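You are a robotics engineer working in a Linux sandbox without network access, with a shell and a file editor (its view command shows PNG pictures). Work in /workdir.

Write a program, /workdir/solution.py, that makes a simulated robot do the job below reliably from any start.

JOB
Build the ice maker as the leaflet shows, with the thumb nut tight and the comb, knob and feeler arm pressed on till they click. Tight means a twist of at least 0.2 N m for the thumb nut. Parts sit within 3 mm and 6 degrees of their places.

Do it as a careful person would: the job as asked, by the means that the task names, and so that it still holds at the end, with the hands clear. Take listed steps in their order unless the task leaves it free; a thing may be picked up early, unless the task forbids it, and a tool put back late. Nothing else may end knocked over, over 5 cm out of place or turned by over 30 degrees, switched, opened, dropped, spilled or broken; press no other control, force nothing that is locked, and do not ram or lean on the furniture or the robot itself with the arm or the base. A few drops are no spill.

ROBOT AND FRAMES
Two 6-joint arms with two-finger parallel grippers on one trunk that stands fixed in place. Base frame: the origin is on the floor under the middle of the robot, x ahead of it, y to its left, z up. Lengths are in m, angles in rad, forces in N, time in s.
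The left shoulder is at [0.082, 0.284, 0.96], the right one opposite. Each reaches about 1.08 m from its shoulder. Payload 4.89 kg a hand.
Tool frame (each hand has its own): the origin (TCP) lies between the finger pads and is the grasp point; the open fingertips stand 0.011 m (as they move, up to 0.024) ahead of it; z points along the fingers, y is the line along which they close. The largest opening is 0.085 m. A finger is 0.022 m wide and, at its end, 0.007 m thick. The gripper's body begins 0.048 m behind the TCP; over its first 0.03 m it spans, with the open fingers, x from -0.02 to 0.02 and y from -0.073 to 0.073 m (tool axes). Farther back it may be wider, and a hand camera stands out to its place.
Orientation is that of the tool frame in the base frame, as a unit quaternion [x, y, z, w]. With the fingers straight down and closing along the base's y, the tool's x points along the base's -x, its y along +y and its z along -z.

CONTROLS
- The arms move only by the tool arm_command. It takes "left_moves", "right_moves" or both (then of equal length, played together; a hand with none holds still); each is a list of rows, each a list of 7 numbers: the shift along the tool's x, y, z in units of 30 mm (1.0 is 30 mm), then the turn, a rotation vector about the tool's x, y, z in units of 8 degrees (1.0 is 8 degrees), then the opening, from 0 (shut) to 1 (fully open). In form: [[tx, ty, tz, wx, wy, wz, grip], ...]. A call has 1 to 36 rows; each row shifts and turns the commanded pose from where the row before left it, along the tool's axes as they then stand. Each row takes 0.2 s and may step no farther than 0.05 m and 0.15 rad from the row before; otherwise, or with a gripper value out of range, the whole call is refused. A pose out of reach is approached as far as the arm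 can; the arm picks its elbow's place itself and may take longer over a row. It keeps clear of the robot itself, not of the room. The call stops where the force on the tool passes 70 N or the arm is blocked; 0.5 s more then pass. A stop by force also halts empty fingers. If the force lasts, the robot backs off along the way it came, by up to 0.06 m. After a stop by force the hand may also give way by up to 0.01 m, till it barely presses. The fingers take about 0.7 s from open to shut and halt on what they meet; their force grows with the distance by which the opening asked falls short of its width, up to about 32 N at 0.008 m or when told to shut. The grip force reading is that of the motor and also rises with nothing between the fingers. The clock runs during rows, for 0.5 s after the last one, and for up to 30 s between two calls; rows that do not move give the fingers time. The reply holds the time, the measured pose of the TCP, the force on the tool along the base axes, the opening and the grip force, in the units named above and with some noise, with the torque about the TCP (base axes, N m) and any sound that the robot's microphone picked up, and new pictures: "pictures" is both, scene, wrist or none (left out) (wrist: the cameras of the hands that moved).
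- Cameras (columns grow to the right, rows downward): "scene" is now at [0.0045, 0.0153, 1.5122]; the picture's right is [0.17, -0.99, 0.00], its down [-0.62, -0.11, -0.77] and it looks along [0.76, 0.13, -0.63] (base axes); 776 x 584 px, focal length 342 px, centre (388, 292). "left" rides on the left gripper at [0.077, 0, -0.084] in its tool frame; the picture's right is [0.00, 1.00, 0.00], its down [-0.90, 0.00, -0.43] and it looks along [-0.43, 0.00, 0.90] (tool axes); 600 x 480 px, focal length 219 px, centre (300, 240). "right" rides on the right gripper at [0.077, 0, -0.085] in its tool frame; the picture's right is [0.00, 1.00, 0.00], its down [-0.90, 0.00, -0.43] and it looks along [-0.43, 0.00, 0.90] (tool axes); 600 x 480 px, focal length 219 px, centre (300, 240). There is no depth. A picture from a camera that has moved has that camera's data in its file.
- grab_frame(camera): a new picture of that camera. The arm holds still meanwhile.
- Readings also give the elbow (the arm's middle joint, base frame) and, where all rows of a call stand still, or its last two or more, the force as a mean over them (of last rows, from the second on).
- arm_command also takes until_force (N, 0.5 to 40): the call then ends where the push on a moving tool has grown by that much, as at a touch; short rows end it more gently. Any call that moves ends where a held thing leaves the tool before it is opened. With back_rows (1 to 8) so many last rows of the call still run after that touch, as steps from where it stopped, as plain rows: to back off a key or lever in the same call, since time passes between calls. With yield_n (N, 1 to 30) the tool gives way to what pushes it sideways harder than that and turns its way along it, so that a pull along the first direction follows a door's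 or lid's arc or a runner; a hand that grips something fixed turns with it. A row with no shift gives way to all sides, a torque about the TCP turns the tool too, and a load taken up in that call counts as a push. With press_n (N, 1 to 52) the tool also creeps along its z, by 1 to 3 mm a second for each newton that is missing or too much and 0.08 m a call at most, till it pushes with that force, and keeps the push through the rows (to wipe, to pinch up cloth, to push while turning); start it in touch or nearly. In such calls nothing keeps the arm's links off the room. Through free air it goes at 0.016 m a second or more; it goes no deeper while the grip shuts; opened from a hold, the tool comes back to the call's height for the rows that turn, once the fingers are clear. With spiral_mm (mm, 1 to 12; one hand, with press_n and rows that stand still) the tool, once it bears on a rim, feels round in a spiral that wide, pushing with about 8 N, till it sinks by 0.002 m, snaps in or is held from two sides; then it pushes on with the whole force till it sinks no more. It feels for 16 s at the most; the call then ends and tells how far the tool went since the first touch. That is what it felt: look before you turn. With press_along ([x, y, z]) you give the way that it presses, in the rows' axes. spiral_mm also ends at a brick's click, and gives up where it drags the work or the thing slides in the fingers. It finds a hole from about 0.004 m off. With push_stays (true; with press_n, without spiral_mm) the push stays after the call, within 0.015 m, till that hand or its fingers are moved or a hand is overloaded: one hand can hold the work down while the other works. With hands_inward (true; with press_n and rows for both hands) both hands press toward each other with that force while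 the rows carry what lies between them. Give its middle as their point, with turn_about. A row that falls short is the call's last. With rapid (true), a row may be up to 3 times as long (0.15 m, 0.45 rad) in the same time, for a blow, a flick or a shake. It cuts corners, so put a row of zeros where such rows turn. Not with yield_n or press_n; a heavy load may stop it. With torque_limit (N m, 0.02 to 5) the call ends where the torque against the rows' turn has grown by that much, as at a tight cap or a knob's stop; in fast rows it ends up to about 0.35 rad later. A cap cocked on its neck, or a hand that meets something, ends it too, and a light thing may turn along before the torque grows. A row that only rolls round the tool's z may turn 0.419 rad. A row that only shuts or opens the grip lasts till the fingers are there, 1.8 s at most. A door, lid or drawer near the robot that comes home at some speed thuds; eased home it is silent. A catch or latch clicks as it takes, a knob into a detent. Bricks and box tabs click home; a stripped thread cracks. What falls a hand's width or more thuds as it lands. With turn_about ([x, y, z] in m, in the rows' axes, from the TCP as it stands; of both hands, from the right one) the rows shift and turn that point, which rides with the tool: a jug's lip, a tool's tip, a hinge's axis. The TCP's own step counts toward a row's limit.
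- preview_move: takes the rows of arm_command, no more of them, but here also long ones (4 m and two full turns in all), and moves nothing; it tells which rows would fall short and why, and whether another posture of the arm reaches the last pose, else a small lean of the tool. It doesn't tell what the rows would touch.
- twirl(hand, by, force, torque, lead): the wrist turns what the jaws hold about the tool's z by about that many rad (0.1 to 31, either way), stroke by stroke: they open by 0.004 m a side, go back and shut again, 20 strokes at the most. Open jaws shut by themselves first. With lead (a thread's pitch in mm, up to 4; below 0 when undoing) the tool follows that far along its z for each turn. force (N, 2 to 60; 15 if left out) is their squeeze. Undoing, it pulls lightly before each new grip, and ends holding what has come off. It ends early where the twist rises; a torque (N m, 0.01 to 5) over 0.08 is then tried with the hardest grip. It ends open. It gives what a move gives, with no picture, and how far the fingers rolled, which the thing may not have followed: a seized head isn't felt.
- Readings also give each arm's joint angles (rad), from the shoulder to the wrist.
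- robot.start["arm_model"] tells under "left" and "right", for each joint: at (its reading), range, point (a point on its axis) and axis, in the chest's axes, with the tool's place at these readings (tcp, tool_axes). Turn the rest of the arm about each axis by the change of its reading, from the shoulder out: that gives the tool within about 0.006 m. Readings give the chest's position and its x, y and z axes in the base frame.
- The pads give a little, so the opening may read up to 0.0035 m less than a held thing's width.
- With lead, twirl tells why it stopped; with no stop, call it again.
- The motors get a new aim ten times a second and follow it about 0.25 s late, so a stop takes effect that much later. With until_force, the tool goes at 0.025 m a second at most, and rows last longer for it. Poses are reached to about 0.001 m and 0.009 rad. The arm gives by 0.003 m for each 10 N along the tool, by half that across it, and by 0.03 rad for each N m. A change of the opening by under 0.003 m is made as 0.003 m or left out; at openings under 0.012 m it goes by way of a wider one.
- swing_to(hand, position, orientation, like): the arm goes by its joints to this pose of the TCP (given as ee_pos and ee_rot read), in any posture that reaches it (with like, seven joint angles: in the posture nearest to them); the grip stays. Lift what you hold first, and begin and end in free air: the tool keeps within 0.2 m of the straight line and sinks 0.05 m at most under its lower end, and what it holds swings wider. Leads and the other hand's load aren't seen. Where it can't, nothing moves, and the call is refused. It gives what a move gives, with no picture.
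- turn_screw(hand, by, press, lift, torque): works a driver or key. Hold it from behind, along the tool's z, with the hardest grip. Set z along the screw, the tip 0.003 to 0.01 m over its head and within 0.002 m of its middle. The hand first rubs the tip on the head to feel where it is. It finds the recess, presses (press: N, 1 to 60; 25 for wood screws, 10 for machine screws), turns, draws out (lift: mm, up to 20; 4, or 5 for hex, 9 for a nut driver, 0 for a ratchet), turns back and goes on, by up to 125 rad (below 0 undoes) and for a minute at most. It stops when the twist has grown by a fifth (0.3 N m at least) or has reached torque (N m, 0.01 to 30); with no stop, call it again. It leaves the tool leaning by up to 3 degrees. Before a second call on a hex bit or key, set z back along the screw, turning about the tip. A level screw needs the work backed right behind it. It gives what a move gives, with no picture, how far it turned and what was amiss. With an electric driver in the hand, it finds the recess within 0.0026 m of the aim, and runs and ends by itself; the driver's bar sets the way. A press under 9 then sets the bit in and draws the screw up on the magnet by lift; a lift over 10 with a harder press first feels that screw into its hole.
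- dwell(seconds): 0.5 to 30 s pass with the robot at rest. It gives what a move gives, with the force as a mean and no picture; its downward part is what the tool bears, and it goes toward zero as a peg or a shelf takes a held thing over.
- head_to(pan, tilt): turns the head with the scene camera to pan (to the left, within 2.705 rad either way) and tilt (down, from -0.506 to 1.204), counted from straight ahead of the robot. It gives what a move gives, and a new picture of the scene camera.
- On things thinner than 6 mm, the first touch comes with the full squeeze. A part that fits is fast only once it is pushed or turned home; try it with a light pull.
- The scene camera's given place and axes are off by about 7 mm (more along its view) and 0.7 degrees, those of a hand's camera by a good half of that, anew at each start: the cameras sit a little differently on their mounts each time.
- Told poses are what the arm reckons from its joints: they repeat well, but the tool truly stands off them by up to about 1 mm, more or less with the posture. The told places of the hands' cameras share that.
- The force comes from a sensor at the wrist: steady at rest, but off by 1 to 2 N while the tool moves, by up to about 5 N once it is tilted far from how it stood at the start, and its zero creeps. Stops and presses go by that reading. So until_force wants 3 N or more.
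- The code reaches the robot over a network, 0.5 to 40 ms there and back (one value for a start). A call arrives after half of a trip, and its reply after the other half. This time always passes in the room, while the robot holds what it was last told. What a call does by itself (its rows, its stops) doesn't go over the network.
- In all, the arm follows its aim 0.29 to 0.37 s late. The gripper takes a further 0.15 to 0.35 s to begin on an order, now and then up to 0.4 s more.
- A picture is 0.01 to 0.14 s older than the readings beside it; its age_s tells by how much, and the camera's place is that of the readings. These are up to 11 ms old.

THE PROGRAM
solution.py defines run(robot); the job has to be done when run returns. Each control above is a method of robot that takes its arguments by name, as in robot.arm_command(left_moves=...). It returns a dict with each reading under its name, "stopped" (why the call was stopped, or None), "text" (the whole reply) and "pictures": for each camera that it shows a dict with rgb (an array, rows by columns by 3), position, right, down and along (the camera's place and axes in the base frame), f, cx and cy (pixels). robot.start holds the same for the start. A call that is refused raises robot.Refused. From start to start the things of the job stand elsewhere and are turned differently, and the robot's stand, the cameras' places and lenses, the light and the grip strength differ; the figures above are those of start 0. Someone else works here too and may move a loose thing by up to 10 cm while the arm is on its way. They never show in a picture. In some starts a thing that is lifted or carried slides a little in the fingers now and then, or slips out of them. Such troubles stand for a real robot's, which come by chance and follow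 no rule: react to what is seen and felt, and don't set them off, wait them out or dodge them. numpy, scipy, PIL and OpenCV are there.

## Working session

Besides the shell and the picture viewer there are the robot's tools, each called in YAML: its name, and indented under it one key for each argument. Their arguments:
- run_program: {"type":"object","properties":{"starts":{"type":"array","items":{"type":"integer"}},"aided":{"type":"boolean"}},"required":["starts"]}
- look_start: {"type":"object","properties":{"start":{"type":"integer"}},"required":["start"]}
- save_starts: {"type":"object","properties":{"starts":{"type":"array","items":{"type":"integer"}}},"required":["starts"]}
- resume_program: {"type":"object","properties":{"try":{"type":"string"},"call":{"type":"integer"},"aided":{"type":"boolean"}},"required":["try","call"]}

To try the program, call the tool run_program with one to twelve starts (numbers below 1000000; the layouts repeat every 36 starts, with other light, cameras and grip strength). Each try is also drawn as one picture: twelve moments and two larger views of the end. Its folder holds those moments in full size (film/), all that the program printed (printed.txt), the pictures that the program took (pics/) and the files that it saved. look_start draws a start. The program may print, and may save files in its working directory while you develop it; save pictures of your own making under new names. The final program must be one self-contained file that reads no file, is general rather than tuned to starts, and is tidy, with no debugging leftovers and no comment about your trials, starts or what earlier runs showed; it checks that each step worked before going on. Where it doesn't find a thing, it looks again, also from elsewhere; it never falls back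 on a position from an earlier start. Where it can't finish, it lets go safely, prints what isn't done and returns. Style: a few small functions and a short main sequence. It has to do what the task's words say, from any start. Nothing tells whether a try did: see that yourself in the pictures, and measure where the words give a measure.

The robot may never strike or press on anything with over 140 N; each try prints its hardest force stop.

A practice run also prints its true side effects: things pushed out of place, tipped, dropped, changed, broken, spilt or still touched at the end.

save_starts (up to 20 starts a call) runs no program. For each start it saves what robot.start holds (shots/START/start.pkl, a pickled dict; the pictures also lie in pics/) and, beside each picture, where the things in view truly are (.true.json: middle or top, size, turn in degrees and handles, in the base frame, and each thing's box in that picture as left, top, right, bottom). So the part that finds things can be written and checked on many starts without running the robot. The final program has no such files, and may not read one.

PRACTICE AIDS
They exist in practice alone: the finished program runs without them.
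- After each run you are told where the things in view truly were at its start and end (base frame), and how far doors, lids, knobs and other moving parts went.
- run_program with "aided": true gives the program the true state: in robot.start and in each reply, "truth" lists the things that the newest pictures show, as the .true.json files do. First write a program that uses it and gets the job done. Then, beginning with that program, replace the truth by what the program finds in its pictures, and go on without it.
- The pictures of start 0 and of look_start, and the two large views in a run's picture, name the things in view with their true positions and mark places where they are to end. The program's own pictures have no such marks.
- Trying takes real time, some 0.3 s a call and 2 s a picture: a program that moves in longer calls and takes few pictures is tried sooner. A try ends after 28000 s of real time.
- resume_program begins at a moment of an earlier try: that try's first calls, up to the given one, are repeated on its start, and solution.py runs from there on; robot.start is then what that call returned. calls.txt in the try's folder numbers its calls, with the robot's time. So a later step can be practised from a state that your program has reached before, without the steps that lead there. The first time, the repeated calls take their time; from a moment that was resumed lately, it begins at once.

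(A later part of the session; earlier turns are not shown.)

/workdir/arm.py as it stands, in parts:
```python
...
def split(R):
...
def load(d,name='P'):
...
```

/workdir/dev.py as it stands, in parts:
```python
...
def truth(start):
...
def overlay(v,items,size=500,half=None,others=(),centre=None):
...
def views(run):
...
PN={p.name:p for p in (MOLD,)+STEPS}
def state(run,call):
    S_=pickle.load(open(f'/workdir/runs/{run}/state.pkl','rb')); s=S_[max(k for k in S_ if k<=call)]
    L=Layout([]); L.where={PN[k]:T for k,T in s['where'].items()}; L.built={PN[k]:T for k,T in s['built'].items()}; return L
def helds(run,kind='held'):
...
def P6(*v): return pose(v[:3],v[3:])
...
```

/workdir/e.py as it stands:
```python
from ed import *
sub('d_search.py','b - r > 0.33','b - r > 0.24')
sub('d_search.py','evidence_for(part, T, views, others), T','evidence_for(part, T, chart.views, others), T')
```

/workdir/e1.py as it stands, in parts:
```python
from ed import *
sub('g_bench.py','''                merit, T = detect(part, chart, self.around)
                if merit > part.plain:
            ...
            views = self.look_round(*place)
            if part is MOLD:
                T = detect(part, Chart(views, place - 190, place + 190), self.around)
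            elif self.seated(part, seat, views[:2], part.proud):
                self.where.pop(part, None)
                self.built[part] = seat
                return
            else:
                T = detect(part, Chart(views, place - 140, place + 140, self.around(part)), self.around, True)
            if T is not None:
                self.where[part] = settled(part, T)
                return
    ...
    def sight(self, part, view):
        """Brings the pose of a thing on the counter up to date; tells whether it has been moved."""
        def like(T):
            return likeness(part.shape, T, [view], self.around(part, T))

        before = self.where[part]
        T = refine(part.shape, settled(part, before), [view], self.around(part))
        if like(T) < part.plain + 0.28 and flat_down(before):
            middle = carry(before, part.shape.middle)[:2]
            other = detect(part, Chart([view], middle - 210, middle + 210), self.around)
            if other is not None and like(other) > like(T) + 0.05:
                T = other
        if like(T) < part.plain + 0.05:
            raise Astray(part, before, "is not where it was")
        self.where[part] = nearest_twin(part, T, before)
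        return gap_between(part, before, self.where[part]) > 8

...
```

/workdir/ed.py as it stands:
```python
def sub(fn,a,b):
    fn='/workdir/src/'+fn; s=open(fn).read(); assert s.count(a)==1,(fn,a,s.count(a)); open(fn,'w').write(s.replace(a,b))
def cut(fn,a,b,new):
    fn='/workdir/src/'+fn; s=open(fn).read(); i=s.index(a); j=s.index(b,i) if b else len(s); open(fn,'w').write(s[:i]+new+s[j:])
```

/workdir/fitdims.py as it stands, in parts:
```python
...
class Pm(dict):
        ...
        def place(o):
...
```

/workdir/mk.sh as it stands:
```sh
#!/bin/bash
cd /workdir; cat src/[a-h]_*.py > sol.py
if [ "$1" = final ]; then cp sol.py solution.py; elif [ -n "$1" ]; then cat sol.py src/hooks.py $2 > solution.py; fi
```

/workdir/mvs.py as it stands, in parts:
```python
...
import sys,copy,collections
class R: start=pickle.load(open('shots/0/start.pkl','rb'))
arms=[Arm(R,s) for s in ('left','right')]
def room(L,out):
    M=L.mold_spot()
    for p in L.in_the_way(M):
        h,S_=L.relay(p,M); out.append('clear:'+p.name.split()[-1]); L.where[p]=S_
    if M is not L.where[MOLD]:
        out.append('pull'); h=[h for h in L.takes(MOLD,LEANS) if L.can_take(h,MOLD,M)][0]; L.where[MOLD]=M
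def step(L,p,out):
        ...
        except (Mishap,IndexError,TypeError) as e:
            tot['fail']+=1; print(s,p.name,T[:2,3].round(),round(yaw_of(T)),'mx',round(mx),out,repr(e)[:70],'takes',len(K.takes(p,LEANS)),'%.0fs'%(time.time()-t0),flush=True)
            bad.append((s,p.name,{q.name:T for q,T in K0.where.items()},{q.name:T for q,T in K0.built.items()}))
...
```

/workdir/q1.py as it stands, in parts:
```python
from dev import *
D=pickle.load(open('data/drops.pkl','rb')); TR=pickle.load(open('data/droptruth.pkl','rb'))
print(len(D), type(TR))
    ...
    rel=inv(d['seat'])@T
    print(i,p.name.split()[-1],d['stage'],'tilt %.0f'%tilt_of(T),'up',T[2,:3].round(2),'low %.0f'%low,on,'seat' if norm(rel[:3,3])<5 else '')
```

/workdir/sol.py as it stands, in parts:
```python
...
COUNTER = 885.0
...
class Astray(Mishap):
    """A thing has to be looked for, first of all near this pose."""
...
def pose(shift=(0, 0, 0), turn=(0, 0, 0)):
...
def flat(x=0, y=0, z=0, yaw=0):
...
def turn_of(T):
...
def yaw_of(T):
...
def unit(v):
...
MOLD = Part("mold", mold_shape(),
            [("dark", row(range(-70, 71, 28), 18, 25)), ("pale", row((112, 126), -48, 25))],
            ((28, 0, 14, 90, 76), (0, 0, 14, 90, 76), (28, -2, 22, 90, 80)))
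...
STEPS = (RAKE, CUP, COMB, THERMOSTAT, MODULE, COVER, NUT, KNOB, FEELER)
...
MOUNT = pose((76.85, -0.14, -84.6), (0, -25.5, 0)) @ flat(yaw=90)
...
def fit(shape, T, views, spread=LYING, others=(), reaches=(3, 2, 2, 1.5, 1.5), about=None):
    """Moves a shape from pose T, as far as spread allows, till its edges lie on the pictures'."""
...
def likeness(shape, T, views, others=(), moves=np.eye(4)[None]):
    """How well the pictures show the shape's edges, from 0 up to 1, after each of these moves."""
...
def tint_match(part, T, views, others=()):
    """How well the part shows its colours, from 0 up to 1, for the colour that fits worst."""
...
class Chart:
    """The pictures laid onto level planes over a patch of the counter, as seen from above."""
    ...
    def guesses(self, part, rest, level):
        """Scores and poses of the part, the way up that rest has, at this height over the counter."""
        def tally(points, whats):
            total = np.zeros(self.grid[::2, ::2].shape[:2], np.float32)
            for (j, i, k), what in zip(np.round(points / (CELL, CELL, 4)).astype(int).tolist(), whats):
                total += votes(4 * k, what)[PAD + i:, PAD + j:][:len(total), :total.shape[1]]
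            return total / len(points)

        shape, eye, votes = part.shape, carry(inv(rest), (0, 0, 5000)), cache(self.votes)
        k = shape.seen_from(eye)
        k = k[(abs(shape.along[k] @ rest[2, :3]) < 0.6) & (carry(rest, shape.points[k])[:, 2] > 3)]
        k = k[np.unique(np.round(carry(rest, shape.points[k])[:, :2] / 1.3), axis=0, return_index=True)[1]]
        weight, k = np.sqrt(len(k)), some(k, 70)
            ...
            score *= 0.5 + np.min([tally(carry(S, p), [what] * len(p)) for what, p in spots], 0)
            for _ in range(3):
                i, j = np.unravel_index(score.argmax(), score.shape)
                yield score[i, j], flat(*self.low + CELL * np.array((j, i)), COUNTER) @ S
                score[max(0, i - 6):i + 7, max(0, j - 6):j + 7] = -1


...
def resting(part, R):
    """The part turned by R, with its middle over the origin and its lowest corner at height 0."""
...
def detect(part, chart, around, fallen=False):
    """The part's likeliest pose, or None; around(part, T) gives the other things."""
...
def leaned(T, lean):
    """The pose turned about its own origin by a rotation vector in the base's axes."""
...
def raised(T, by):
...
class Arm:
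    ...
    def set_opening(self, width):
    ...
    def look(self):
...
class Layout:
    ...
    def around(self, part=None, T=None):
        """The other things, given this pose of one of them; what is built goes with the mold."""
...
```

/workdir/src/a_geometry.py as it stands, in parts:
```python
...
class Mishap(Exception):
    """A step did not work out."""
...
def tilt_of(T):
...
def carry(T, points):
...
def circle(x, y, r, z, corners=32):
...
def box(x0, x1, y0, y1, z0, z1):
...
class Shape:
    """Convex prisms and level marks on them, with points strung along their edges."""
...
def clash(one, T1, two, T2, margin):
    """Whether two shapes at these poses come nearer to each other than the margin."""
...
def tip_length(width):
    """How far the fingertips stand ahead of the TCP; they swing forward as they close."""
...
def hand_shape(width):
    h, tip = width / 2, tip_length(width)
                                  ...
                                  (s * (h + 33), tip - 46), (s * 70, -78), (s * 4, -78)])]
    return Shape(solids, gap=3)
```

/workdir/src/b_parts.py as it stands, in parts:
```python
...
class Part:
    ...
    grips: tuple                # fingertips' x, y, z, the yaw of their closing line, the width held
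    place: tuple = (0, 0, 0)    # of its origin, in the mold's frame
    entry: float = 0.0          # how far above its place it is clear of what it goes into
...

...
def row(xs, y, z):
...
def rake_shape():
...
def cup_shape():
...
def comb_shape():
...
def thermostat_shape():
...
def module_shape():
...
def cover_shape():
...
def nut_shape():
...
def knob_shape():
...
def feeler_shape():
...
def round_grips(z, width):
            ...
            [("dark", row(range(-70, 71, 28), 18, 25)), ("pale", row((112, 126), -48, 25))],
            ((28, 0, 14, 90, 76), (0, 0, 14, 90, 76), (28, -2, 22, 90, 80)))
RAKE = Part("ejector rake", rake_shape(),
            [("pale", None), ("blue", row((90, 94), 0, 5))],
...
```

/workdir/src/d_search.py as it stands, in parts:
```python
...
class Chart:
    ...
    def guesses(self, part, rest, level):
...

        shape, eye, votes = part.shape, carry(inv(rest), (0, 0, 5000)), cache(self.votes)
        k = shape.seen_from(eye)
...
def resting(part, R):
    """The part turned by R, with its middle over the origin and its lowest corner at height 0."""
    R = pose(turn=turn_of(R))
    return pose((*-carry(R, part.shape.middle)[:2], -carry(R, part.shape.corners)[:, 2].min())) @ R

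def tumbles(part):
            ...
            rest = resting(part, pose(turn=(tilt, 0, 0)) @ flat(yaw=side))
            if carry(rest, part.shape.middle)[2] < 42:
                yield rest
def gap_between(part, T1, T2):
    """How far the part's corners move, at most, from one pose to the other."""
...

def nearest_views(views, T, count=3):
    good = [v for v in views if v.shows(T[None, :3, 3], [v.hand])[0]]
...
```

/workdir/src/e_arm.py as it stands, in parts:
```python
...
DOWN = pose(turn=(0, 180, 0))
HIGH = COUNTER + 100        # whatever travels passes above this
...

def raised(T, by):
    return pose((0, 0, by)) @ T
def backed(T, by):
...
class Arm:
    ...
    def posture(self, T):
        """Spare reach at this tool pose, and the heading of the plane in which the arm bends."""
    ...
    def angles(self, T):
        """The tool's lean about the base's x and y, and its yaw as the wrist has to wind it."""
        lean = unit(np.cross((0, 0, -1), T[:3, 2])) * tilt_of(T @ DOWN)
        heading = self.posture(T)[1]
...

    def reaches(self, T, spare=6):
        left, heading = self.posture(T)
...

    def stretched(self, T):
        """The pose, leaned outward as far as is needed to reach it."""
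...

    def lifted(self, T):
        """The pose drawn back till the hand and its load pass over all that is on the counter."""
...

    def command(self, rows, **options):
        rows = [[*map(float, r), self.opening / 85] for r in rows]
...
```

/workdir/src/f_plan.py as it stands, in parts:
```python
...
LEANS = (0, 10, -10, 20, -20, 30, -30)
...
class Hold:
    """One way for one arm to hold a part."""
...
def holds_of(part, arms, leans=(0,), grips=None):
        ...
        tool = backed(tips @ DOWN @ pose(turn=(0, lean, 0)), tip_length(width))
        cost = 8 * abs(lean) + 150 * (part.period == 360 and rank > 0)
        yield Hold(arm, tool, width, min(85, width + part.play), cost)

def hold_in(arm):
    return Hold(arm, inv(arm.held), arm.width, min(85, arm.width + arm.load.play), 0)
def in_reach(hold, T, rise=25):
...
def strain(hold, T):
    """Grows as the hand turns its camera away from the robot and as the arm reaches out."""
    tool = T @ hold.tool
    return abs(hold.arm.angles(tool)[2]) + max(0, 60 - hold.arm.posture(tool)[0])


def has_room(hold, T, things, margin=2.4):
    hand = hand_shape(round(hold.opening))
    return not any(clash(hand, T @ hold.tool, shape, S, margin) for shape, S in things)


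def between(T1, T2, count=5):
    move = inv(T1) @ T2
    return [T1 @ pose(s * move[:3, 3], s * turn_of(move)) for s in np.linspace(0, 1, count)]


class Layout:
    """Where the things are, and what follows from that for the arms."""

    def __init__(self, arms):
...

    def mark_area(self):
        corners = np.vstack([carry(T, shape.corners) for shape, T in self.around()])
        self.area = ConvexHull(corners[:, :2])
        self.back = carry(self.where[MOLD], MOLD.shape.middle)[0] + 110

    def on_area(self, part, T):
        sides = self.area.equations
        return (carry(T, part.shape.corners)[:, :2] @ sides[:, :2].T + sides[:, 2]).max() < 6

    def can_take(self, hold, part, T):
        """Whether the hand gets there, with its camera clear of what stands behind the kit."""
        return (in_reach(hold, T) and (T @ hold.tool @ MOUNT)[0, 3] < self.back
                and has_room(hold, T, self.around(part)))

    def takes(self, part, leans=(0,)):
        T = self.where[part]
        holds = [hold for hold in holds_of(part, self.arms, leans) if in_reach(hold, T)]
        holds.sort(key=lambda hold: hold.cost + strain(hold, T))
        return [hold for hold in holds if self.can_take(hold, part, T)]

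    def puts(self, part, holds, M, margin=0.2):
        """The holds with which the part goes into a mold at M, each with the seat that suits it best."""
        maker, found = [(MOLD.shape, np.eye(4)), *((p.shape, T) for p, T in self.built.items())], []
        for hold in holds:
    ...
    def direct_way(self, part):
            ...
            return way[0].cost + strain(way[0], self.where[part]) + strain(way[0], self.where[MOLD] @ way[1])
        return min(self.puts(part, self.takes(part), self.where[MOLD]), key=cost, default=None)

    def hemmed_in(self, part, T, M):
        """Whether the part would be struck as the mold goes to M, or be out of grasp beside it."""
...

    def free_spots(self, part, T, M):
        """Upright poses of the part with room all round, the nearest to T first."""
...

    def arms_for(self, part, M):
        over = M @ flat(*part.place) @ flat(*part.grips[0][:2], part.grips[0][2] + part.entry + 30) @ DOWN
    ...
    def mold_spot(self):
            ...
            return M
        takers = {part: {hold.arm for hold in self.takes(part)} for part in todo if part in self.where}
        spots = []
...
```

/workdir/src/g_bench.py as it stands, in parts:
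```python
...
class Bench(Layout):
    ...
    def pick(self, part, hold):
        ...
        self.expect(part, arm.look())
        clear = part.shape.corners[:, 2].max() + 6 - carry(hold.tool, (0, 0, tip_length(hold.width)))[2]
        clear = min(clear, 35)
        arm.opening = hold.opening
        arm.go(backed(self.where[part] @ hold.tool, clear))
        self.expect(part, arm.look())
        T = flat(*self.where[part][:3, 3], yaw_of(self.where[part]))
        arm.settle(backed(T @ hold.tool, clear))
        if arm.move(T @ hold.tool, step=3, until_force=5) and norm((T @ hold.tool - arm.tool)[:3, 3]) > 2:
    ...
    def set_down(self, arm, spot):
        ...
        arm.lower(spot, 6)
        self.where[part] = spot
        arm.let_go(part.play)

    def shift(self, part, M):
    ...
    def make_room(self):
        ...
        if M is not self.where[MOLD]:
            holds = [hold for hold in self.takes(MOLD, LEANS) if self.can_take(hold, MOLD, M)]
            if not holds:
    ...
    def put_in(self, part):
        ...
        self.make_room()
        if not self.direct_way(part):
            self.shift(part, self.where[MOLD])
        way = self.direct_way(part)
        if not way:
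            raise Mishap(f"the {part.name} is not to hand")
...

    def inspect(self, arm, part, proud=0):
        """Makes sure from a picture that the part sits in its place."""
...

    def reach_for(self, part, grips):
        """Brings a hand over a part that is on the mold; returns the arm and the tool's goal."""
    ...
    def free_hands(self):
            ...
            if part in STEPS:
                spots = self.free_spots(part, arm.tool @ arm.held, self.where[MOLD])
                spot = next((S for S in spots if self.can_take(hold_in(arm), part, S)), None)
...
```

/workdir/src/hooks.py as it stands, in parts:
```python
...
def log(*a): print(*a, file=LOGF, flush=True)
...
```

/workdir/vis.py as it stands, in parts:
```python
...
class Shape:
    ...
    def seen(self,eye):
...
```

```bash
cd /workdir; python e1.py; cat > e2.py <<'E'
from ed import *
sub('g_bench.py','if like(T) < part.plain + 0.28 and flat_down(before):','if like(T) < (0.6 if part is MOLD else 0.73) and lies_flat(part, before):')
sub('d_search.py','def nearest_views(','''def flattened(T):
    return flat(*T[:2, 3], COUNTER, yaw_of(T))


def lies_flat(part, T):
    return gap_between(part, T, flattened(T)) < 4


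def settled(part, T):
    return flattened(T) if lies_flat(part, T) else T


def nearest_views(''')
cut('g_bench.py','    def inspect(self','    def reach_for(','''    def seated(self, part, seat, views, proud):
        """Whether the pictures show the part in its place."""
        goal, others = raised(self.where[MOLD] @ seat, proud), self.around(part)
        T = fit(part.shape, goal, views, (1, 1, 0.5, 0.5, 0.5, 2), others)
        return likeness(part.shape, T, views, others) > part.plain + 0.07 and gap_between(part, goal, T) < 6

    def inspect(self, arm, part, proud=0):
        arm.set_opening(85)
        view = arm.look()
        self.sight(MOLD, view)
        if not self.seated(part, self.built[part], [view], proud):
            raise Astray(part, self.where[MOLD] @ self.built[part], "is not seen in its place")

''')
E
python e2.py; ./mk.sh; cat > q2.py <<'E'
from dev import *
import sys,re,collections
# inspect statistics from logs
st=collections.defaultdict(list)
for d in sorted(glob.glob('runs/02[0-2]_*')):
    for l in open(d+'/log.txt'):
        m=re.match(r' inspect (.*?) \[(.*?)\] (-?[\d.]+)',l)
        if m:
            v=[float(x) for x in m[2].split()]; p=PN[m[1]]
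            st[m[1]].append((float(m[3]),gap_between(p,np.eye(4),P6(*v))))
for k,v in st.items():
    v=np.array(v); print(k,len(v),np.sort(v[:,0])[:6],np.sort(v[:,1])[-6:])
E
python q2.py
```

```text
drive module 11 [0.72 0.73 0.73 0.74 0.75 0.75] [0.35 0.37 0.38 0.5  0.52 0.54]
feeler arm 21 [0.1  0.57 0.58 0.6  0.66 0.7 ] [0.73 0.78 0.82 0.86 0.94 1.2 ]
ejector rake 13 [0.53 0.6  0.61 0.64 0.65 0.66] [0.51 0.52 0.53 0.55 0.58 0.79]
thermostat 11 [0.4  0.44 0.44 0.46 0.46 0.46] [0.52 0.6  0.61 0.63 0.66 0.7 ]
fill cup 12 [0.74 0.74 0.76 0.78 0.78 0.78] [0.52 0.55 0.59 0.68 0.98 1.05]
stripper comb 20 [0.91 0.91 0.91 0.91 0.91 0.91] [0.61 0.61 0.63 0.63 0.71 0.74]
head cover 10 [0.85 0.86 0.87 0.87 0.88 0.88] [0.7  0.89 0.96 0.97 1.05 1.08]
thumb nut 10 [0.8  0.81 0.81 0.84 0.84 0.84] [0.26 0.29 0.3  0.38 0.44 0.73]
size knob 20 [0.76 0.78 0.78 0.78 0.78 0.8 ] [0.58 0.65 0.65 0.67 0.73 0.76]
```

```bash
cd /workdir; cat > q3.py <<'E'
from dev import *
import sys,re,collections
pos=collections.defaultdict(list); neg=collections.defaultdict(list)
for d in sorted(glob.glob('runs/02[1-2]_*')):
    run=d.split('/')[1]; V=views(run); H={h[0]:h for h in helds(run,'sight') if h[1] is MOLD}; S_=pickle.load(open(d+'/state.pkl','rb')); built=S_[max(S_)]['built']; seen=set()
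    for l in open(d+'/log.txt'):
        if l.startswith('  view'): n=int(l.split()[1])
        m=re.match(r' inspect (.*?) \[(.*?)\] (-?[\d.]+)',l)
        if m:
            p=PN[m[1]]; _,_,_,M,oth=H[n]; oth=oth+[(MOLD.shape,M)]
            def test(p,seat,proud):
                o=[x for x in oth if x[0] is not p.shape]; g=raised(M@seat,proud)
                T=fit(p.shape,g,[V[n]],(1,1,.5,.5,.5,2),o); return round(float(likeness(p.shape,T,[V[n]],o)),2),round(float(tint_match(p,T,[V[n]],o)),2),round(float(gap_between(p,g,T)),1)
            seat=inv(M)@[x for x in oth if x[0] is p.shape][0][1]
            pos[p.name].append(test(p,seat,0 if p in seen else p.proud)); seen.add(p)
            i=STEPS.index(p)
            if i<8: q=STEPS[i+1]; neg[q.name].append(test(q,pose(q.place),q.proud))
for k in pos: print(k,'POS',sorted(pos[k])[:4],'mintint',min(x[1] for x in pos[k]),'NEG',sorted(neg[k])[-3:])
E
OMP_NUM_THREADS=1 timeout 560 python q3.py
```

```text
drive module POS [(0.72, 0.8, 0.3), (0.73, 0.79, 0.3), (0.73, 0.97, 0.5), (0.74, 0.79, 0.4)] mintint 0.73 NEG [(-0.01, 0.22, 0.6), (0.02, 0.15, 1.0), (0.04, 0.65, 0.8)]
feeler arm POS [(0.1, 1.0, 1.2), (0.57, 1.0, 0.5), (0.58, 1.0, 0.2), (0.6, 1.0, 0.5)] mintint 0.9 NEG [(0.13, 1.0, 1.0), (0.13, 1.0, 1.3), (0.14, 1.0, 0.9)]
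ejector rake POS [(0.53, 0.8, 0.4), (0.6, 0.8, 0.5), (0.61, 1.0, 0.2), (0.64, 0.8, 0.5)] mintint 0.8 NEG []
thermostat POS [(0.4, 1.0, 0.5), (0.44, 1.0, 0.4), (0.44, 1.0, 0.7), (0.46, 1.0, 0.4)] mintint 1.0 NEG [(-0.06, 0.0, 0.4), (-0.04, 0.0, 0.2), (-0.03, 0.0, 0.4)]
fill cup POS [(0.74, 0.92, 0.4), (0.74, 1.0, 0.3), (0.76, 0.89, 0.5), (0.78, 0.86, 0.4)] mintint 0.86 NEG [(0.2, 0.71, 0.7), (0.3, 0.59, 0.3), (0.34, 0.34, 0.6)]
stripper comb POS [(0.91, 1.0, 0.3), (0.91, 1.0, 0.4), (0.91, 1.0, 0.4), (0.91, 1.0, 0.5)] mintint 1.0 NEG [(0.3, 0.02, 1.7), (0.3, 0.03, 1.7), (0.3, 0.04, 1.3)]
head cover POS [(0.85, 0.65, 1.1), (0.86, 0.65, 1.0), (0.87, 0.0, 0.7), (0.87, 0.0, 0.9)] mintint 0.0 NEG [(0.28, 0.65, 1.0), (0.29, 0.0, 1.1), (0.29, 0.65, 0.6)]
thumb nut POS [(0.8, 1.0, 0.4), (0.81, 1.0, 0.1), (0.81, 1.0, 0.7), (0.84, 1.0, 0.2)] mintint 0.66 NEG [(-0.0, 0.0, 0.4), (-0.0, 0.0, 0.4), (0.06, 0.0, 0.4)]
size knob POS [(0.76, 1.0, 0.3), (0.78, 1.0, 0.2), (0.78, 1.0, 0.3), (0.78, 1.0, 0.5)] mintint 1.0 NEG [(0.03, 0.0, 0.4), (0.03, 0.0, 0.4), (0.1, 0.0, 0.7)]
```

```bash
cd /workdir; cat > q4.py <<'E'
from dev import *
import sys,re,collections
ims=[]
for d in sorted(glob.glob('runs/022_*'))[:8]:
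    run=d.split('/')[1]; V=views(run); H={h[0]:h for h in helds(run,'sight') if h[1] is MOLD}
    for l in open(d+'/log.txt'):
        if l.startswith('  view'): n=int(l.split()[1])
        m=re.match(r' inspect (thermostat) \[(.*?)\] (-?[\d.]+)',l)
        if m:
            p=PN[m[1]]; _,_,_,M,oth=H[n]; oth=oth+[(MOLD.shape,M)]; o=[x for x in oth if x[0] is not p.shape]; g=[x for x in oth if x[0] is p.shape][0][1]
            T=fit(p.shape,g,[V[n]],(1,1,.5,.5,.5,2),o); im=overlay(V[n],[(p.shape,T)],300,others=o); cv2.putText(im,m[3],(5,20),0,.6,(0,255,255),2); ims.append(im)
cv2.imwrite('v/a.png',np.vstack([np.hstack(ims[:3]),np.hstack(ims[3:6])]))
E
OMP_NUM_THREADS=1 timeout 560 python q4.py
```

```text
(no output)
```

View /workdir/v/a.png

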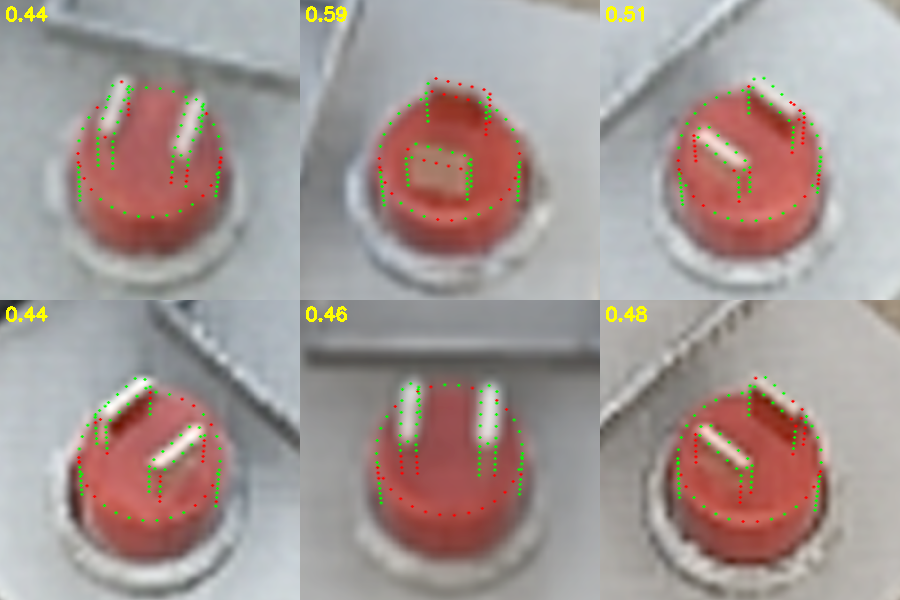

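```bash
cd /workdir; cp -r src src_old3; cat > e3.py <<'E'
from ed import *
# ---- parts
sub('b_parts.py','''    place: tuple = (0, 0, 0) ''','''    pinches: tuple = ()         # the same for the middle of two faces that can be taken from any side
    place: tuple = (0, 0, 0) ''')
cut('b_parts.py','RAKE = Part(','STEPS = ','''RAKE = Part("ejector rake", rake_shape(), [("pale", None), ("blue", row((90, 94), 0, 5))],
            grips=tuple((x, 0, 3, 90, 12) for x in (0, 39.4, -39.4)),
            pinches=tuple((x, 0, 6, 90, 12) for x in (0, 39.4, -39.4)),
            place=(0, 0, 34.5), entry=12, slack=5, plain=0.3)
CUP = Part("fill cup", cup_shape(), [("pale", None)],
           grips=((0, 0, 23, 90, 38),), pinches=((0, 0, 31, 90, 38), (7, 0, 33, 0, 44.1)),
           place=(-102, 0, 20.5), entry=16, slack=7)
COMB = Part("stripper comb", comb_shape(), [("blue", None)],
            grips=((0, 18.3, 12, 0, 49.5), *((x, 9, 3, 90, 29.7) for x in (0, 39.4, -39.4))),
            pinches=((0, 18.3, 15.6, 0, 49.5), (0, 9, 13, 90, 29.7)),
            place=(0, -36, 28.5), entry=8, proud=1.5, play=3)
THERMOSTAT = Part("thermostat", thermostat_shape(), [("red", circle(0, 0, 5, 9, 6))],
                  grips=round_grips(7, 15.7), pinches=round_grips(10, 15.7),
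                  place=(116, -36, 26.5), entry=5, period=180, plain=0.35)
MODULE = Part("drive module", module_shape(), [("dark", None), ("pale", row((-8, 8), 7, 35))],
              grips=((0, 0, 25.5, 0, 36), (2, 0, 12, 90, 39.6)),
              pinches=((0, 0, 22, 90, 39.6), (0, 0, 29, 0, 36), (-4.5, -4, 19, 0, 44.6)),
              place=(119, 4, 26.5), entry=9, slack=3.5)
COVER = Part("head cover", cover_shape(), [("pale", None), ("dark", np.array([(0, 37.8, 40), (3, -8.1, 40)]))],
             grips=tuple((0, y, 23, 0, 54) for y in (0, 25, -25)),
             pinches=tuple((0, y, 22, 0, 54) for y in (0, 35, -35)),
             place=(116, 0, 26.5), entry=57, play=8)
NUT = Part("thumb nut", nut_shape(), [("gold", None)],
           grips=round_grips(4, 24.7), pinches=round_grips(11.5, 24.7),
           place=(116, 38, 66.5), entry=17, proud=6.5, slack=4.2, period=0, plain=0.35)
KNOB = Part("size knob", knob_shape(), [("blue", None)],
            grips=round_grips(3.5, 22), pinches=round_grips(9, 22),
            place=(119, -8, 66.5), entry=11, proud=2, slack=3.5, period=0)
FEELER = Part("feeler arm", feeler_shape(), [("pale", None)],
              grips=((-29, 0, 2.5, 90, 5.6), (-70, 0, 2.5, 90, 5.6)),
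              pinches=((0, 0, 10, 90, 15.8), (-50, 0, 7, 90, 5.6), (-122, 0, 7, 90, 15.2), (0, 0, 15, 0, 15.8)),
              place=(96, -67, 26), entry=11, proud=2, slack=3.5, play=11)
''')
sub('b_parts.py','''            ((28, 0, 14, 90, 76),''','''            grips=((28, 0, 14, 90, 76),''')
sub('a_geometry.py','''    return Shape(solids, gap=3)
''','''    return Shape(solids, gap=3)


CAMERA = Shape([box(38, 105, -15, 15, -128, -86)], gap=5)
''')
# ---- arm
sub('e_arm.py','''def raised(T, by):''','''def lean_of(tool):
    return tilt_of(tool @ DOWN)


def raised(T, by):''')
sub('e_arm.py','* tilt_of(T @ DOWN)','* lean_of(T)')
cut('e_arm.py','    def reaches(','    def stretched','''    def reaches(self, T):
        """Whether the arm gets there, without its wrist wound up or down on the counter."""
        spare, heading = self.posture(T)
        return spare > 6 and abs(self.angles(T)[2] - heading) < 160 and T[:3, 2] @ flat(yaw=heading)[:3, 0] < 0.66

''')
cut('e_arm.py','    def lifted(','    def command(','''    def drawn_up(self, T, by):
        """A load goes straight up; empty fingers draw back along themselves."""
        return self.stretched(raised(T, by) if self.load else backed(T, by / -T[2, 2]))

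    def lifted(self, T):
        """The pose drawn up till the hand and its load pass over all that is on the counter."""
        ends = np.vstack([(0, 0, 24), *(carry(self.held, self.load.shape.corners) if self.load else ())])
        height = HIGH + 30 * (lean_of(T) > 38)
        for _ in range(2):
            T = self.drawn_up(T, max(0, height - carry(T, ends)[:, 2].min()))
        return T

    def way_up(self):
        top = self.lifted(self.tool)
        return self.drawn_up(self.tool, min(25, top[2, 3] - self.tool[2, 3])), top

''')
# ---- planner
sub('f_plan.py','''def hold_in(arm):''','''@cache
def odd_holds(part, arm):
    """Holds from all sides, for a part that has fallen over or is hard to get at."""
    holds, play = [], min(8, part.play)
    for (x, y, z, yaw, width), lean, aside, depth in product(
            part.pinches, range(0, 360, 10), (0, 4, -4), (9, 5, 2)):
        tool = flat(x, y, z, yaw + 90) @ pose(turn=(0, lean, 0)) @ pose((aside, 0, depth - tip_length(width)))
        if not clash(hand_shape(round(width + play)), tool, part.shape, np.eye(4), 1):
            cost = 400 - 15 * depth + 8 * abs(aside)
            holds += [Hold(arm, tool @ flat(yaw=flip), width, width + play, cost) for flip in (0, 180)]
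    return holds


def hold_in(arm):''')
cut('f_plan.py','def has_room(','def between(','''def has_room(hold, T, things, margin=2.4):
    bodies = hand_shape(round(hold.opening)), CAMERA
    return not any(clash(body, T @ hold.tool, *thing, margin) for body in bodies for thing in things)


def from_above(hold, T):
    """Whether the hand comes down steeply enough and stays off the counter."""
    tool = T @ hold.tool
    bodies = hand_shape(round(hold.width)), hand_shape(round(hold.opening)), CAMERA
    return tool[2, 2] < -0.56 and all(carry(tool, body.corners)[:, 2].min() > COUNTER + 1.2 for body in bodies)


''')
cut('f_plan.py','    def mark_area(','    def on_area(','''    def mark_area(self):
        corners = np.vstack([carry(T, shape.corners) for shape, T in self.around()])[:, :2]
        front = corners * (0, 1) + (corners[:, 0].min(), 0)
        self.area = ConvexHull(np.vstack([corners, front]))
        self.back = carry(self.where[MOLD], MOLD.shape.middle)[0] + 110

''')
cut('f_plan.py','    def can_take(','    def puts(','''    def can_take(self, hold, part, T):
        """Whether the hand gets there, with camera and wrist clear of what stands behind the kit."""
        tool = T @ hold.tool
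        return (from_above(hold, T) and (tool @ MOUNT)[0, 3] < self.back
                and (tool[0, 2] > -0.2 or backed(tool, 380)[0, 3] < self.back - 40)
                and in_reach(hold, T) and has_room(hold, T, self.around(part)))

    def takes(self, part, holds):
        """Those of the holds with which the part can be taken as it lies, the best first."""
        T = self.where[part]
        return sorted((hold for hold in holds if self.can_take(hold, part, T)),
                      key=lambda hold: hold.cost + strain(hold, T))

''')
sub('f_plan.py','''    return abs(hold.arm.angles(tool)[2]) + max(0, 60 - hold.arm.posture(tool)[0])''','''    return abs(hold.arm.angles(tool)[2]) + max(0, 60 - hold.arm.posture(tool)[0]) + 8 * lean_of(tool)''')
sub('f_plan.py','''"""Grows as the hand turns its camera away from the robot and as the arm reaches out."""''','''"""Grows as the hand leans or turns its camera away from the robot, and as the arm reaches out."""''')
sub('f_plan.py','cost = 8 * abs(lean) + 150 * (part.period == 360 and rank > 0)','cost = 150 * (part.period == 360 and rank > 0)')
sub('f_plan.py','''        return min(self.puts(part, self.takes(part), self.where[MOLD]), key=cost, default=None)''',
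'''        holds = self.takes(part, holds_of(part, self.arms)) if tilt_of(self.where[part]) < 15 else ()
        return min(self.puts(part, holds, self.where[MOLD]), key=cost, default=None)''')
cut('f_plan.py','    def free_spots(','    def arms_for(','''    def free_spots(self, part, rest, T, M):
        """Poses of the part, the way up that rest has, with room all round; the nearest to T first."""
        grid = np.mgrid[500:1000:20, -660:660:20].reshape(2, -1).T
        grid = grid[np.argsort(norm(grid - carry(T, part.shape.middle)[:2], axis=1))]
        for margin, xy, turn in product((20, 8), grid, sorted(range(-180, 180, 30), key=abs)):
            S = flat(*xy, COUNTER, yaw_of(T) + turn) @ rest
            if (self.on_area(part, S) and not any(clash(part.shape, S, *thing, margin) for thing in self.around(part))
                    and not (tilt_of(rest) < 1 and self.hemmed_in(part, S, M))):
                yield S

    def stages(self, part, M):
        """Ways up to set the part down in, each with holds to get it there and holds to go on with."""
        upright = resting(part, np.eye(4))
        puts = [hold for hold, _ in self.puts(part, holds_of(part, self.arms), M)]
        yield upright, self.takes(part, holds_of(part, self.arms, LEANS)), puts
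        holds = [hold for arm in self.arms for hold in odd_holds(part, arm)]
        takes, onward = self.takes(part, holds), [hold for hold in holds if from_above(hold, raised(upright, COUNTER))]
        yield upright, takes, puts
        for way in (self.where[part], *(pose(turn=(90, 0, 0)) @ flat(yaw=side) for side in range(0, 360, 90))):
            if tilt_of(self.where[part]) > 60:
                yield resting(part, way), takes, onward

    def relay(self, part, M):
        """A hold and a spot to set the part down at, on its way into a mold at M."""
        for rest, *holds in self.stages(part, M):
            takes, onward = ([hold for hold in some if from_above(hold, raised(rest, COUNTER))] for some in holds)
            for S in self.free_spots(part, rest, self.where[part], M) if takes and onward else ():
                if any(in_reach(hold, S, 50) and self.can_take(hold, part, S) for hold in onward[:200]):
                    for hold in takes[:40]:
                        if self.can_take(hold, part, S):
                            return hold, S
        raise Mishap(f"there is no way to bring the {part.name} to hand")

''')
sub('f_plan.py','takers = {part: {hold.arm for hold in self.takes(part)} for part in todo if part in self.where}',
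 'takers = {part: {hold.arm for hold in self.takes(part, holds_of(part, self.arms))}\n                  for part in todo if part in self.where}')
# ---- bench
sub('g_bench.py','self.takes(MOLD, LEANS) if','self.takes(MOLD, holds_of(MOLD, self.arms, LEANS))\n                     if')
sub('g_bench.py','''        clear = part.shape.corners[:, 2].max() + 6 - carry(hold.tool, (0, 0, tip_length(hold.width)))[2]
        clear = min(clear, 35)
''','''        clear = min(35, tip_length(hold.width) + 6 - carry(inv(hold.tool), part.shape.corners)[:, 2].min())
''')
sub('g_bench.py','T = flat(*self.where[part][:3, 3], yaw_of(self.where[part]))\n        arm.settle','T = settled(part, self.where[part])\n        arm.settle')
sub('g_bench.py','''        if not self.direct_way(part):
            self.shift(part, self.where[MOLD])
        way = self.direct_way(part)
''','''        for _ in range(3):
            if not self.direct_way(part):
                self.shift(part, self.where[MOLD])
        way = self.direct_way(part)
''')
sub('g_bench.py','self.free_spots(part, arm.tool @ arm.held, self.where[MOLD])','self.free_spots(part, resting(part, np.eye(4)), arm.tool @ arm.held, self.where[MOLD])')
sub('g_bench.py','''            if part is MOLD:
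                T = detect(part, Chart(views, place - 190, place + 190), self.around)
            elif self.seated(part, seat, views[:2], part.proud):
                self.where.pop(part, None)
                self.built[part] = seat
                return
            else:
                T = detect(part, Chart(views, place - 140, place + 140, self.around(part)), self.around, True)
            if T is not None:''','''            if part is MOLD:
                T = detect(part, Chart(views, place - 190, place + 190), self.around)
            else:
                T = detect(part, Chart(views, place - 140, place + 140, self.around(part)), self.around, True)
                rival = 0 if T is None else likeness(part.shape, T, views, self.around(part)) - 0.07
                if self.in_seat(part, seat, views, part.proud) > max(part.plain, rival):
                    self.where.pop(part, None)
                    self.built[part] = seat
                    return
            if T is not None:''')
cut('g_bench.py','    def seated(','    def inspect(','''    def in_seat(self, part, seat, views, proud):
        """How well the pictures show the part in its place."""
        goal, others = raised(self.where[MOLD] @ seat, proud), self.around(part)
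        return likeness(part.shape, fit(part.shape, goal, views, (1, 1, 0.5, 0.5, 0.5, 2), others), views, others)

''')
sub('g_bench.py','if not self.seated(part, self.built[part], [view], proud):','if self.in_seat(part, self.built[part], [view], proud) < part.plain:')
E
python e3.py && ./mk.sh && sed -i 's/L.takes(MOLD,LEANS)/L.takes(MOLD,holds_of(MOLD,arms,LEANS))/; s/K.takes(p,LEANS)/K.takes(p,holds_of(p,arms,LEANS))/' dry.py mvs.py
cat > q5.py <<'E'
# plan the righting of the recorded falls
from dev import *
import sys
class R: start=pickle.load(open('shots/0/start.pkl','rb'))
arms=[Arm(R,s) for s in ('left','right')]
D=pickle.load(open('data/drops.pkl','rb')); TR=pickle.load(open('data/droptruth.pkl','rb'))
for i in map(int,sys.argv[1:]) if sys.argv[1:] else range(len(D)):
    d=D[i]; p=PN[d['part']]; T=settled(p,TR[i])
    if tilt_of(T)<5: continue
    L=Layout(arms); O={PN[k]:S for k,S in d['others']}; M=O[MOLD]; L.where=dict(O)
    for q in STEPS[:STEPS.index(p)]:
        if q in O and norm((inv(M)@O[q])[:3,3]-q.place)<3: L.built[q]=inv(M)@L.where.pop(q)
    L.where[p]=T; L.mark_area()
    ref=min(range(36),key=lambda s:sum(norm((truth(s)[q]-S)[:2,3])if q in truth(s) else 0 for q,S in L.where.items() if q is not p)); K=Layout(arms); K.where=truth(ref); K.mark_area(); L.area,L.back=K.area,K.back
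    out=[]; t0=time.time()
    try:
        for _ in range(3):
            if not L.direct_way(p):
                h,S_=L.relay(p,M); out.append('%s c%d w%.0f lean %.0f->%.0f tilt %.0f'%(h.arm.side[0],h.cost,h.width,lean_of(L.where[p]@h.tool),lean_of(S_@h.tool),tilt_of(S_))); L.where[p]=S_
        out.append('OK' if L.direct_way(p) else 'NO')
    except Mishap as e: out.append('FAIL')
    print(i,p.name.split()[-1],'tilt %.0f'%tilt_of(T),T[:3,3].round(),out,'%.0fs'%(time.time()-t0),flush=True)
E
OMP_NUM_THREADS=1 timeout 560 python q5.py; cat h1a.txt
```

```text
1 cup tilt 33 [785. 246. 919.] ['l c0 w38 lean 23->10 tilt 0', 'OK'] 0s
2 comb tilt 180 [678. 265. 903.] ['FAIL'] 0s
3 thermostat tilt 89 [797.  99. 906.] ['FAIL'] 3s
8 arm tilt 7 [719.  39. 916.] ['OK'] 0s
10 comb tilt 90 [ 778. -132.  892.] ['FAIL'] 0s
13 comb tilt 99 [791.  75. 920.] ['FAIL'] 0s
14 thermostat tilt 33 [761. -43. 915.] ['r c0 w16 lean 14->20 tilt 0', 'OK'] 1s
18 knob tilt 28 [984. -57. 893.] ['r c0 w22 lean 23->10 tilt 0', 'OK'] 2s
20 rake tilt 91 [776.  90. 891.] ['FAIL'] 0s
23 thermostat tilt 63 [ 803. -136.  917.] ['r c370 w16 lean 23->40 tilt 0', 'OK'] 2s
26 nut tilt 43 [ 898. -223.  891.] ['r c0 w25 lean 14->30 tilt 0', 'OK'] 1s
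28 arm tilt 38 [ 749. -111.  922.] ['l c0 w6 lean 35->20 tilt 0', 'OK'] 0s
30 cup tilt 38 [869. 301. 891.] ['l c0 w38 lean 18->20 tilt 0', 'OK'] 0s
31 comb tilt 13 [825. -63. 913.] ['r c370 w30 lean 13->0 tilt 0', 'OK'] 1s
35 nut tilt 52 [ 857. -348.  891.] ['r c0 w25 lean 23->30 tilt 0', 'OK'] 1s
36 knob tilt 89 [ 834. -235.  896.] ['FAIL'] 2s
38 rake tilt 59 [802.  83. 924.] ['FAIL'] 0s
39 cup tilt 90 [924.  85. 903.] ['FAIL'] 0s
40 comb tilt 40 [778.  56. 917.] ['l c0 w50 lean 10->30 tilt 0', 'OK'] 1s
41 thermostat tilt 92 [ 710. -112.  892.] ['FAIL'] 0s
42 module tilt 89 [ 860. -126.  902.] ['FAIL'] 1s
43 cover tilt 180 [ 875. -303.  925.] ['r c265 w54 lean 40->50 tilt 90', 'r c265 w54 lean 40->50 tilt 0', 'OK'] 1s
24 23s | 25 21s | 26 22s | 27 24s thermostat gap 1 merit 0.44 | 28 20s | 29 24s | 30 22s | 31 23s | 37 26s thermostat gap 1 merit 0.46 | 39 25s | 41 25s | 42 28s | 48 34s | 51 33s drive module gap 1 merit 0.53 | 56 31s | 60 34s | 63 30s | 65 31s | 67 31s | 70 34s | 1 32s | 10 27s | 
```

```bash
cd /workdir; cat > q6.py <<'E'
from dev import *
import sys
class R: start=pickle.load(open('shots/0/start.pkl','rb'))
arms=[Arm(R,s) for s in ('left','right')]
D=pickle.load(open('data/drops.pkl','rb')); TR=pickle.load(open('data/droptruth.pkl','rb'))
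for i in map(int,sys.argv[1:]):
    d=D[i]; p=PN[d['part']]; T=settled(p,TR[i])
    L=Layout(arms); O={PN[k]:S for k,S in d['others']}; M=O[MOLD]; L.where=dict(O)
    for q in STEPS[:STEPS.index(p)]:
        if q in O and norm((inv(M)@O[q])[:3,3]-q.place)<3: L.built[q]=inv(M)@L.where.pop(q)
    L.where[p]=T; L.mark_area()
    ref=min(range(36),key=lambda s:sum(norm((truth(s)[q]-S)[:2,3])if q in truth(s) else 0 for q,S in L.where.items() if q is not p)); K=Layout(arms); K.where=truth(ref); K.mark_area(); L.area,L.back=K.area,K.back
    H=[h for a in arms for h in odd_holds(p,a)]; A=[h for h in H if from_above(h,T)]; B=[h for h in A if in_reach(h,T)]; C=[h for h in B if has_room(h,T,L.around(p))]; E=L.takes(p,H)
    up=raised(resting(p,np.eye(4)),COUNTER)
    print(i,p.name,'M',M[:2,3].round(),'T',T[:3,3].round(),'z',T[:3,2].round(2),'back',round(L.back),len(H),len(A),len(B),len(C),len(E),'both',sum(from_above(h,up) for h in A))
E
OMP_NUM_THREADS=1 timeout 560 python q6.py 3 10 13 36 39 41 42
```

```text
3 thermostat M [785. 135.] T [797.  99. 906.] z [-0.14  0.99  0.02] back 884 15552 1982 1070 0 0 both 70
10 stripper comb M [ 845. -145.] T [ 778. -132.  892.] z [-0.93 -0.37 -0.01] back 984 684 0 0 0 0 both 0
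13 stripper comb M [796.  76.] T [791.  75. 920.] z [-0.99 -0.   -0.15] back 934 684 0 0 0 0 both 0
36 size knob M [836. -65.] T [ 834. -235.  896.] z [-0.6  -0.8   0.02] back 934 15552 248 108 22 22 both 0
39 fill cup M [805.  57.] T [924.  85. 903.] z [-0.92 -0.39  0.  ] back 934 2592 372 110 0 0 both 60
41 thermostat M [805.  57.] T [ 710. -112.  892.] z [ 0.46  0.89 -0.03] back 934 15552 40 40 40 40 both 0
42 drive module M [805.  57.] T [ 860. -126.  902.] z [0.75 0.66 0.02] back 934 2672 370 99 0 0 both 64
```

```bash
cd /workdir; cat > e4.py <<'E'
from ed import *
sub('b_parts.py','pinches=((0, 18.3, 15.6, 0, 49.5),','pinches=((0, 22, 15.6, 0, 49.5),')
sub('b_parts.py','pinches=round_grips(10, 15.7)','pinches=round_grips(11, 15.7)')
cut('f_plan.py','    def stages(','    def arms_for(','''    def stages(self, part, M):
        """Ways up to set the part down in, each with holds to get it there and holds to go on with."""
        T, upright = self.where[part], resting(part, np.eye(4))
        puts = [hold for hold, _ in self.puts(part, holds_of(part, self.arms), M)]
        yield upright, self.takes(part, holds_of(part, self.arms, LEANS)), puts
        holds = [hold for arm in self.arms for hold in odd_holds(part, arm)]
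        takes = self.takes(part, holds)
        yield upright, takes, puts
        if tilt_of(T) > 50:
            nearly = resting(part, leaned(T, unit(np.cross(T[:3, 2], (0, 0, 1))) * (tilt_of(T) - 22)))
            yield nearly, takes, puts
            onward = suiting(holds, upright) + suiting(holds, nearly)
            for way in (T, *(pose(turn=(90, 0, 0)) @ flat(yaw=side) for side in range(0, 360, 90))):
                yield resting(part, way), takes, onward

    def relay(self, part, M):
        """A hold and a spot to set the part down at, on its way into a mold at M."""
        for rest, takes, onward in self.stages(part, M):
            takes, onward = suiting(takes, rest)[:40], suiting(onward, landed(raised(rest, COUNTER)))[:200]
            for S in self.free_spots(part, rest, self.where[part], M) if takes and onward else ():
                if any(in_reach(hold, landed(S), 50) and self.can_take(hold, part, landed(S)) for hold in onward):
                    for hold in takes:
                        if self.can_take(hold, part, S):
                            return hold, S
        raise Mishap(f"there is no way to bring the {part.name} to hand")

''')
sub('f_plan.py','def between(','''def suiting(holds, rest):
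    return [hold for hold in holds if from_above(hold, raised(rest, COUNTER))]


def landed(T):
    """A part that is let go of nearly upright tips onto its foot."""
    return T if tilt_of(T) > 45 else flattened(T)


def between(''')
sub('f_plan.py','suiting(onward, landed(raised(rest, COUNTER)))','suiting(onward, raised(landed(raised(rest, COUNTER)), -COUNTER))')
sub('g_bench.py','self.where[part] = spot\n','self.where[part] = landed(spot)\n')
# rests are poses on the counter throughout
sub('d_search.py','''    """The part turned by R, with its middle over the origin and its lowest corner at height 0."""''','''    """The part turned by R, with its middle over the origin and its lowest corner at height 0."""''')
E
python e4.py; python - <<'E'
import re
from ed import *
sub('f_plan.py','suiting(onward, raised(landed(raised(rest, COUNTER)), -COUNTER))','suiting(onward, landed(rest))')
sub('f_plan.py','if from_above(hold, raised(rest, COUNTER))]','if from_above(hold, rest)]')
sub('f_plan.py','S = flat(*xy, COUNTER, yaw_of(T) + turn) @ rest','S = flat(*xy, 0, yaw_of(T) + turn) @ rest')
sub('d_search.py','''    """The part turned by R, with its middle over the origin and its lowest corner at height 0."""
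    R = pose(turn=turn_of(R))
    return pose((*-carry(R, part.shape.middle)[:2], -carry(R, part.shape.corners)[:, 2].min())) @ R''',
'''    """The part turned by R, with its middle at x = y = 0 and its lowest corner on the counter."""
    R = pose(turn=turn_of(R))
    return pose((*-carry(R, part.shape.middle)[:2], COUNTER - carry(R, part.shape.corners)[:, 2].min())) @ R''')
sub('d_search.py','if carry(rest, part.shape.middle)[2] < 42:','if carry(rest, part.shape.middle)[2] < COUNTER + 42:')
sub('d_search.py','''        shape, eye, votes = part.shape, carry(inv(rest), (0, 0, 5000)), cache(self.votes)''','''        rest = pose((0, 0, -COUNTER)) @ rest
        shape, eye, votes = part.shape, carry(inv(rest), (0, 0, 5000)), cache(self.votes)''')
E
./mk.sh; sed -i 's/L.where\[p\]=S_$/L.where[p]=landed(S_)/' q5.py; OMP_NUM_THREADS=1 timeout 560 python q5.py 2 3 10 13 20 36 38 39 41 42 43; cat h1a.txt
```

```text
2 comb tilt 180 [678. 265. 903.] ['FAIL'] 0s
3 thermostat tilt 89 [797.  99. 906.] ['FAIL'] 3s
10 comb tilt 90 [ 778. -132.  892.] ['r c370 w50 lean 40->50 tilt 0', 'OK'] 0s
13 comb tilt 99 [791.  75. 920.] ['r c370 w50 lean 49->50 tilt 0', 'OK'] 1s
20 rake tilt 91 [776.  90. 891.] ['FAIL'] 0s
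36 knob tilt 89 [ 834. -235.  896.] ['r c402 w22 lean 49->18 tilt 22', 'OK'] 3s
38 rake tilt 59 [802.  83. 924.] ['FAIL'] 0s
39 cup tilt 90 [924.  85. 903.] ['FAIL'] 0s
41 thermostat tilt 92 [ 710. -112.  892.] ['l c370 w16 lean 4->4 tilt 92', 'r c402 w16 lean 32->38 tilt 22', 'OK'] 1s
42 module tilt 89 [ 860. -126.  902.] ['FAIL'] 1s
43 cover tilt 180 [ 875. -303.  925.] ['r c265 w54 lean 40->50 tilt 90', 'r c265 w54 lean 20->48 tilt 22', 'OK'] 1s
24 23s | 25 21s | 26 22s | 27 24s thermostat gap 1 merit 0.44 | 28 20s | 29 24s | 30 22s | 31 23s | 37 26s thermostat gap 1 merit 0.46 | 39 25s | 41 25s | 42 28s | 48 34s | 51 33s drive module gap 1 merit 0.53 | 56 31s | 60 34s | 63 30s | 65 31s | 67 31s | 70 34s | 1 32s | 10 27s | 11 26s fill cup gap 1 merit 0.54 | 12 26s | 13 27s | 
```

```bash
cd /workdir; export OMP_NUM_THREADS=1; timeout 570 python dry.py | cut -c1-200
```

```text
0  1s
1 clear:arm(r0,14) pull[-40.  10.] r0 relay:comb(l0,187) relay:thermostat(l0,118)  8s
2 clear:knob(l0,10) pull[-40. -10.] l0  4s
3 clear:arm(l0,124) pull[-90. -10.] l0 alt:arm  3s
4 pull[-20.   0.] l0  4s
5 clear:nut(l0,45) pull[-40. -10.] l0 relay:knob(r0,27)  5s
6 alt:rake relay:comb(l0,164) relay:thermostat(l0,116)  5s
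7 pull[  0. -10.] r0 relay:cup(l0,120) relay:comb(l150,145)  5s
8 clear:nut(l0,29) clear:arm(l0,61) pull[-40. -10.] l0 relay:comb(l0,13) alt:arm  6s
9 clear:arm(r0,37) pull[-40. -10.] l0  4s
10 clear:arm(l0,23) pull[-40. -10.] l0 alt:arm  3s
11 alt:rake relay:module(r0,13)  1s
12 pull[-30. -30.] l0 relay:nut(r0,124)  4s
13 alt:rake relay:thermostat(l0,154) relay:module(r0,10)  4s
14 relay:nut(r0,38)  2s
15 pull[-40. -30.] r0 relay:comb(l150,87) ['thermostat'] 3s
16 clear:arm(l0,28) pull[-40. -10.] l0  3s
17 alt:rake relay:thermostat(l0,26)  2s
18 relay:comb(l0,209) relay:thermostat(l0,186) relay:module(r0,9)  11s
19 pull[-30. -30.] l0  3s
20 pull[-20.   0.] r0 relay:comb(l0,40) relay:nut(r0,42)  4s
21 clear:nut(l0,32) pull[-40. -10.] l0  5s
22 alt:rake relay:thermostat(l0,56)  3s
23 pull[-20.   0.] l0 relay:comb(l0,2) relay:module(r0,7)  3s
24 pull[-20.   0.] l0 relay:thermostat(l0,28)  4s
25 pull[-20.   0.] l0  3s
26 relay:rake(l0,66) alt:rake relay:thermostat(l0,104)  5s
27  1s
28 relay:rake(l0,105)  1s
29 clear:arm(r0,38) pull[-40.  10.] r0 relay:rake(l0,46) alt:rake relay:comb(l150,198)  5s
30 pull[-10.  20.] r0 relay:comb(l0,131) relay:thermostat(l0,110)  7s
31 clear:module(r0,42) clear:knob(l0,33) clear:arm(l0,14) pull[-70.   0.] l0 alt:arm  5s
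32 alt:rake  1s
33 pull[-40.  10.] r0 relay:comb(l0,50) relay:thermostat(l0,128)  7s
34 pull[-40.  10.] r0 relay:rake(l0,32) alt:rake relay:comb(l0,312) relay:thermostat(l0,20)  6s
35 pull[-50.   0.] l0 relay:nut(r0,24)  3s
```

```bash
cd /workdir; ./mk.sh final; python -m pyflakes solution.py 2>&1 | head; tail -22 solution.py; (OMP_NUM_THREADS=1 nohup sh -c 'python mvs.py 2; python mvs.py 3' > mvs.txt 2>&1 &)
```

```text
python3.13: No module named pyflakes
            except Mishap as mishap:
                print(f"Trouble: {mishap}.")
                trouble = mishap
                if isinstance(mishap, Astray):
                    astray.append(mishap)
        raise trouble


def run(robot):
    bench = Bench([Arm(robot, side) for side in ("left", "right")])
    todo = list(STEPS)
    try:
        bench.survey()
        while todo:
            bench.persist(todo[0])
            todo.pop(0)
    except (Mishap, robot.Refused) as trouble:
        print(f"Gave up: {trouble}. Not done: {', '.join(part.name for part in todo)}.")
    with suppress(Mishap, robot.Refused):
        bench.free_hands()
        for arm in bench.arms:
            bench.park(arm)
```

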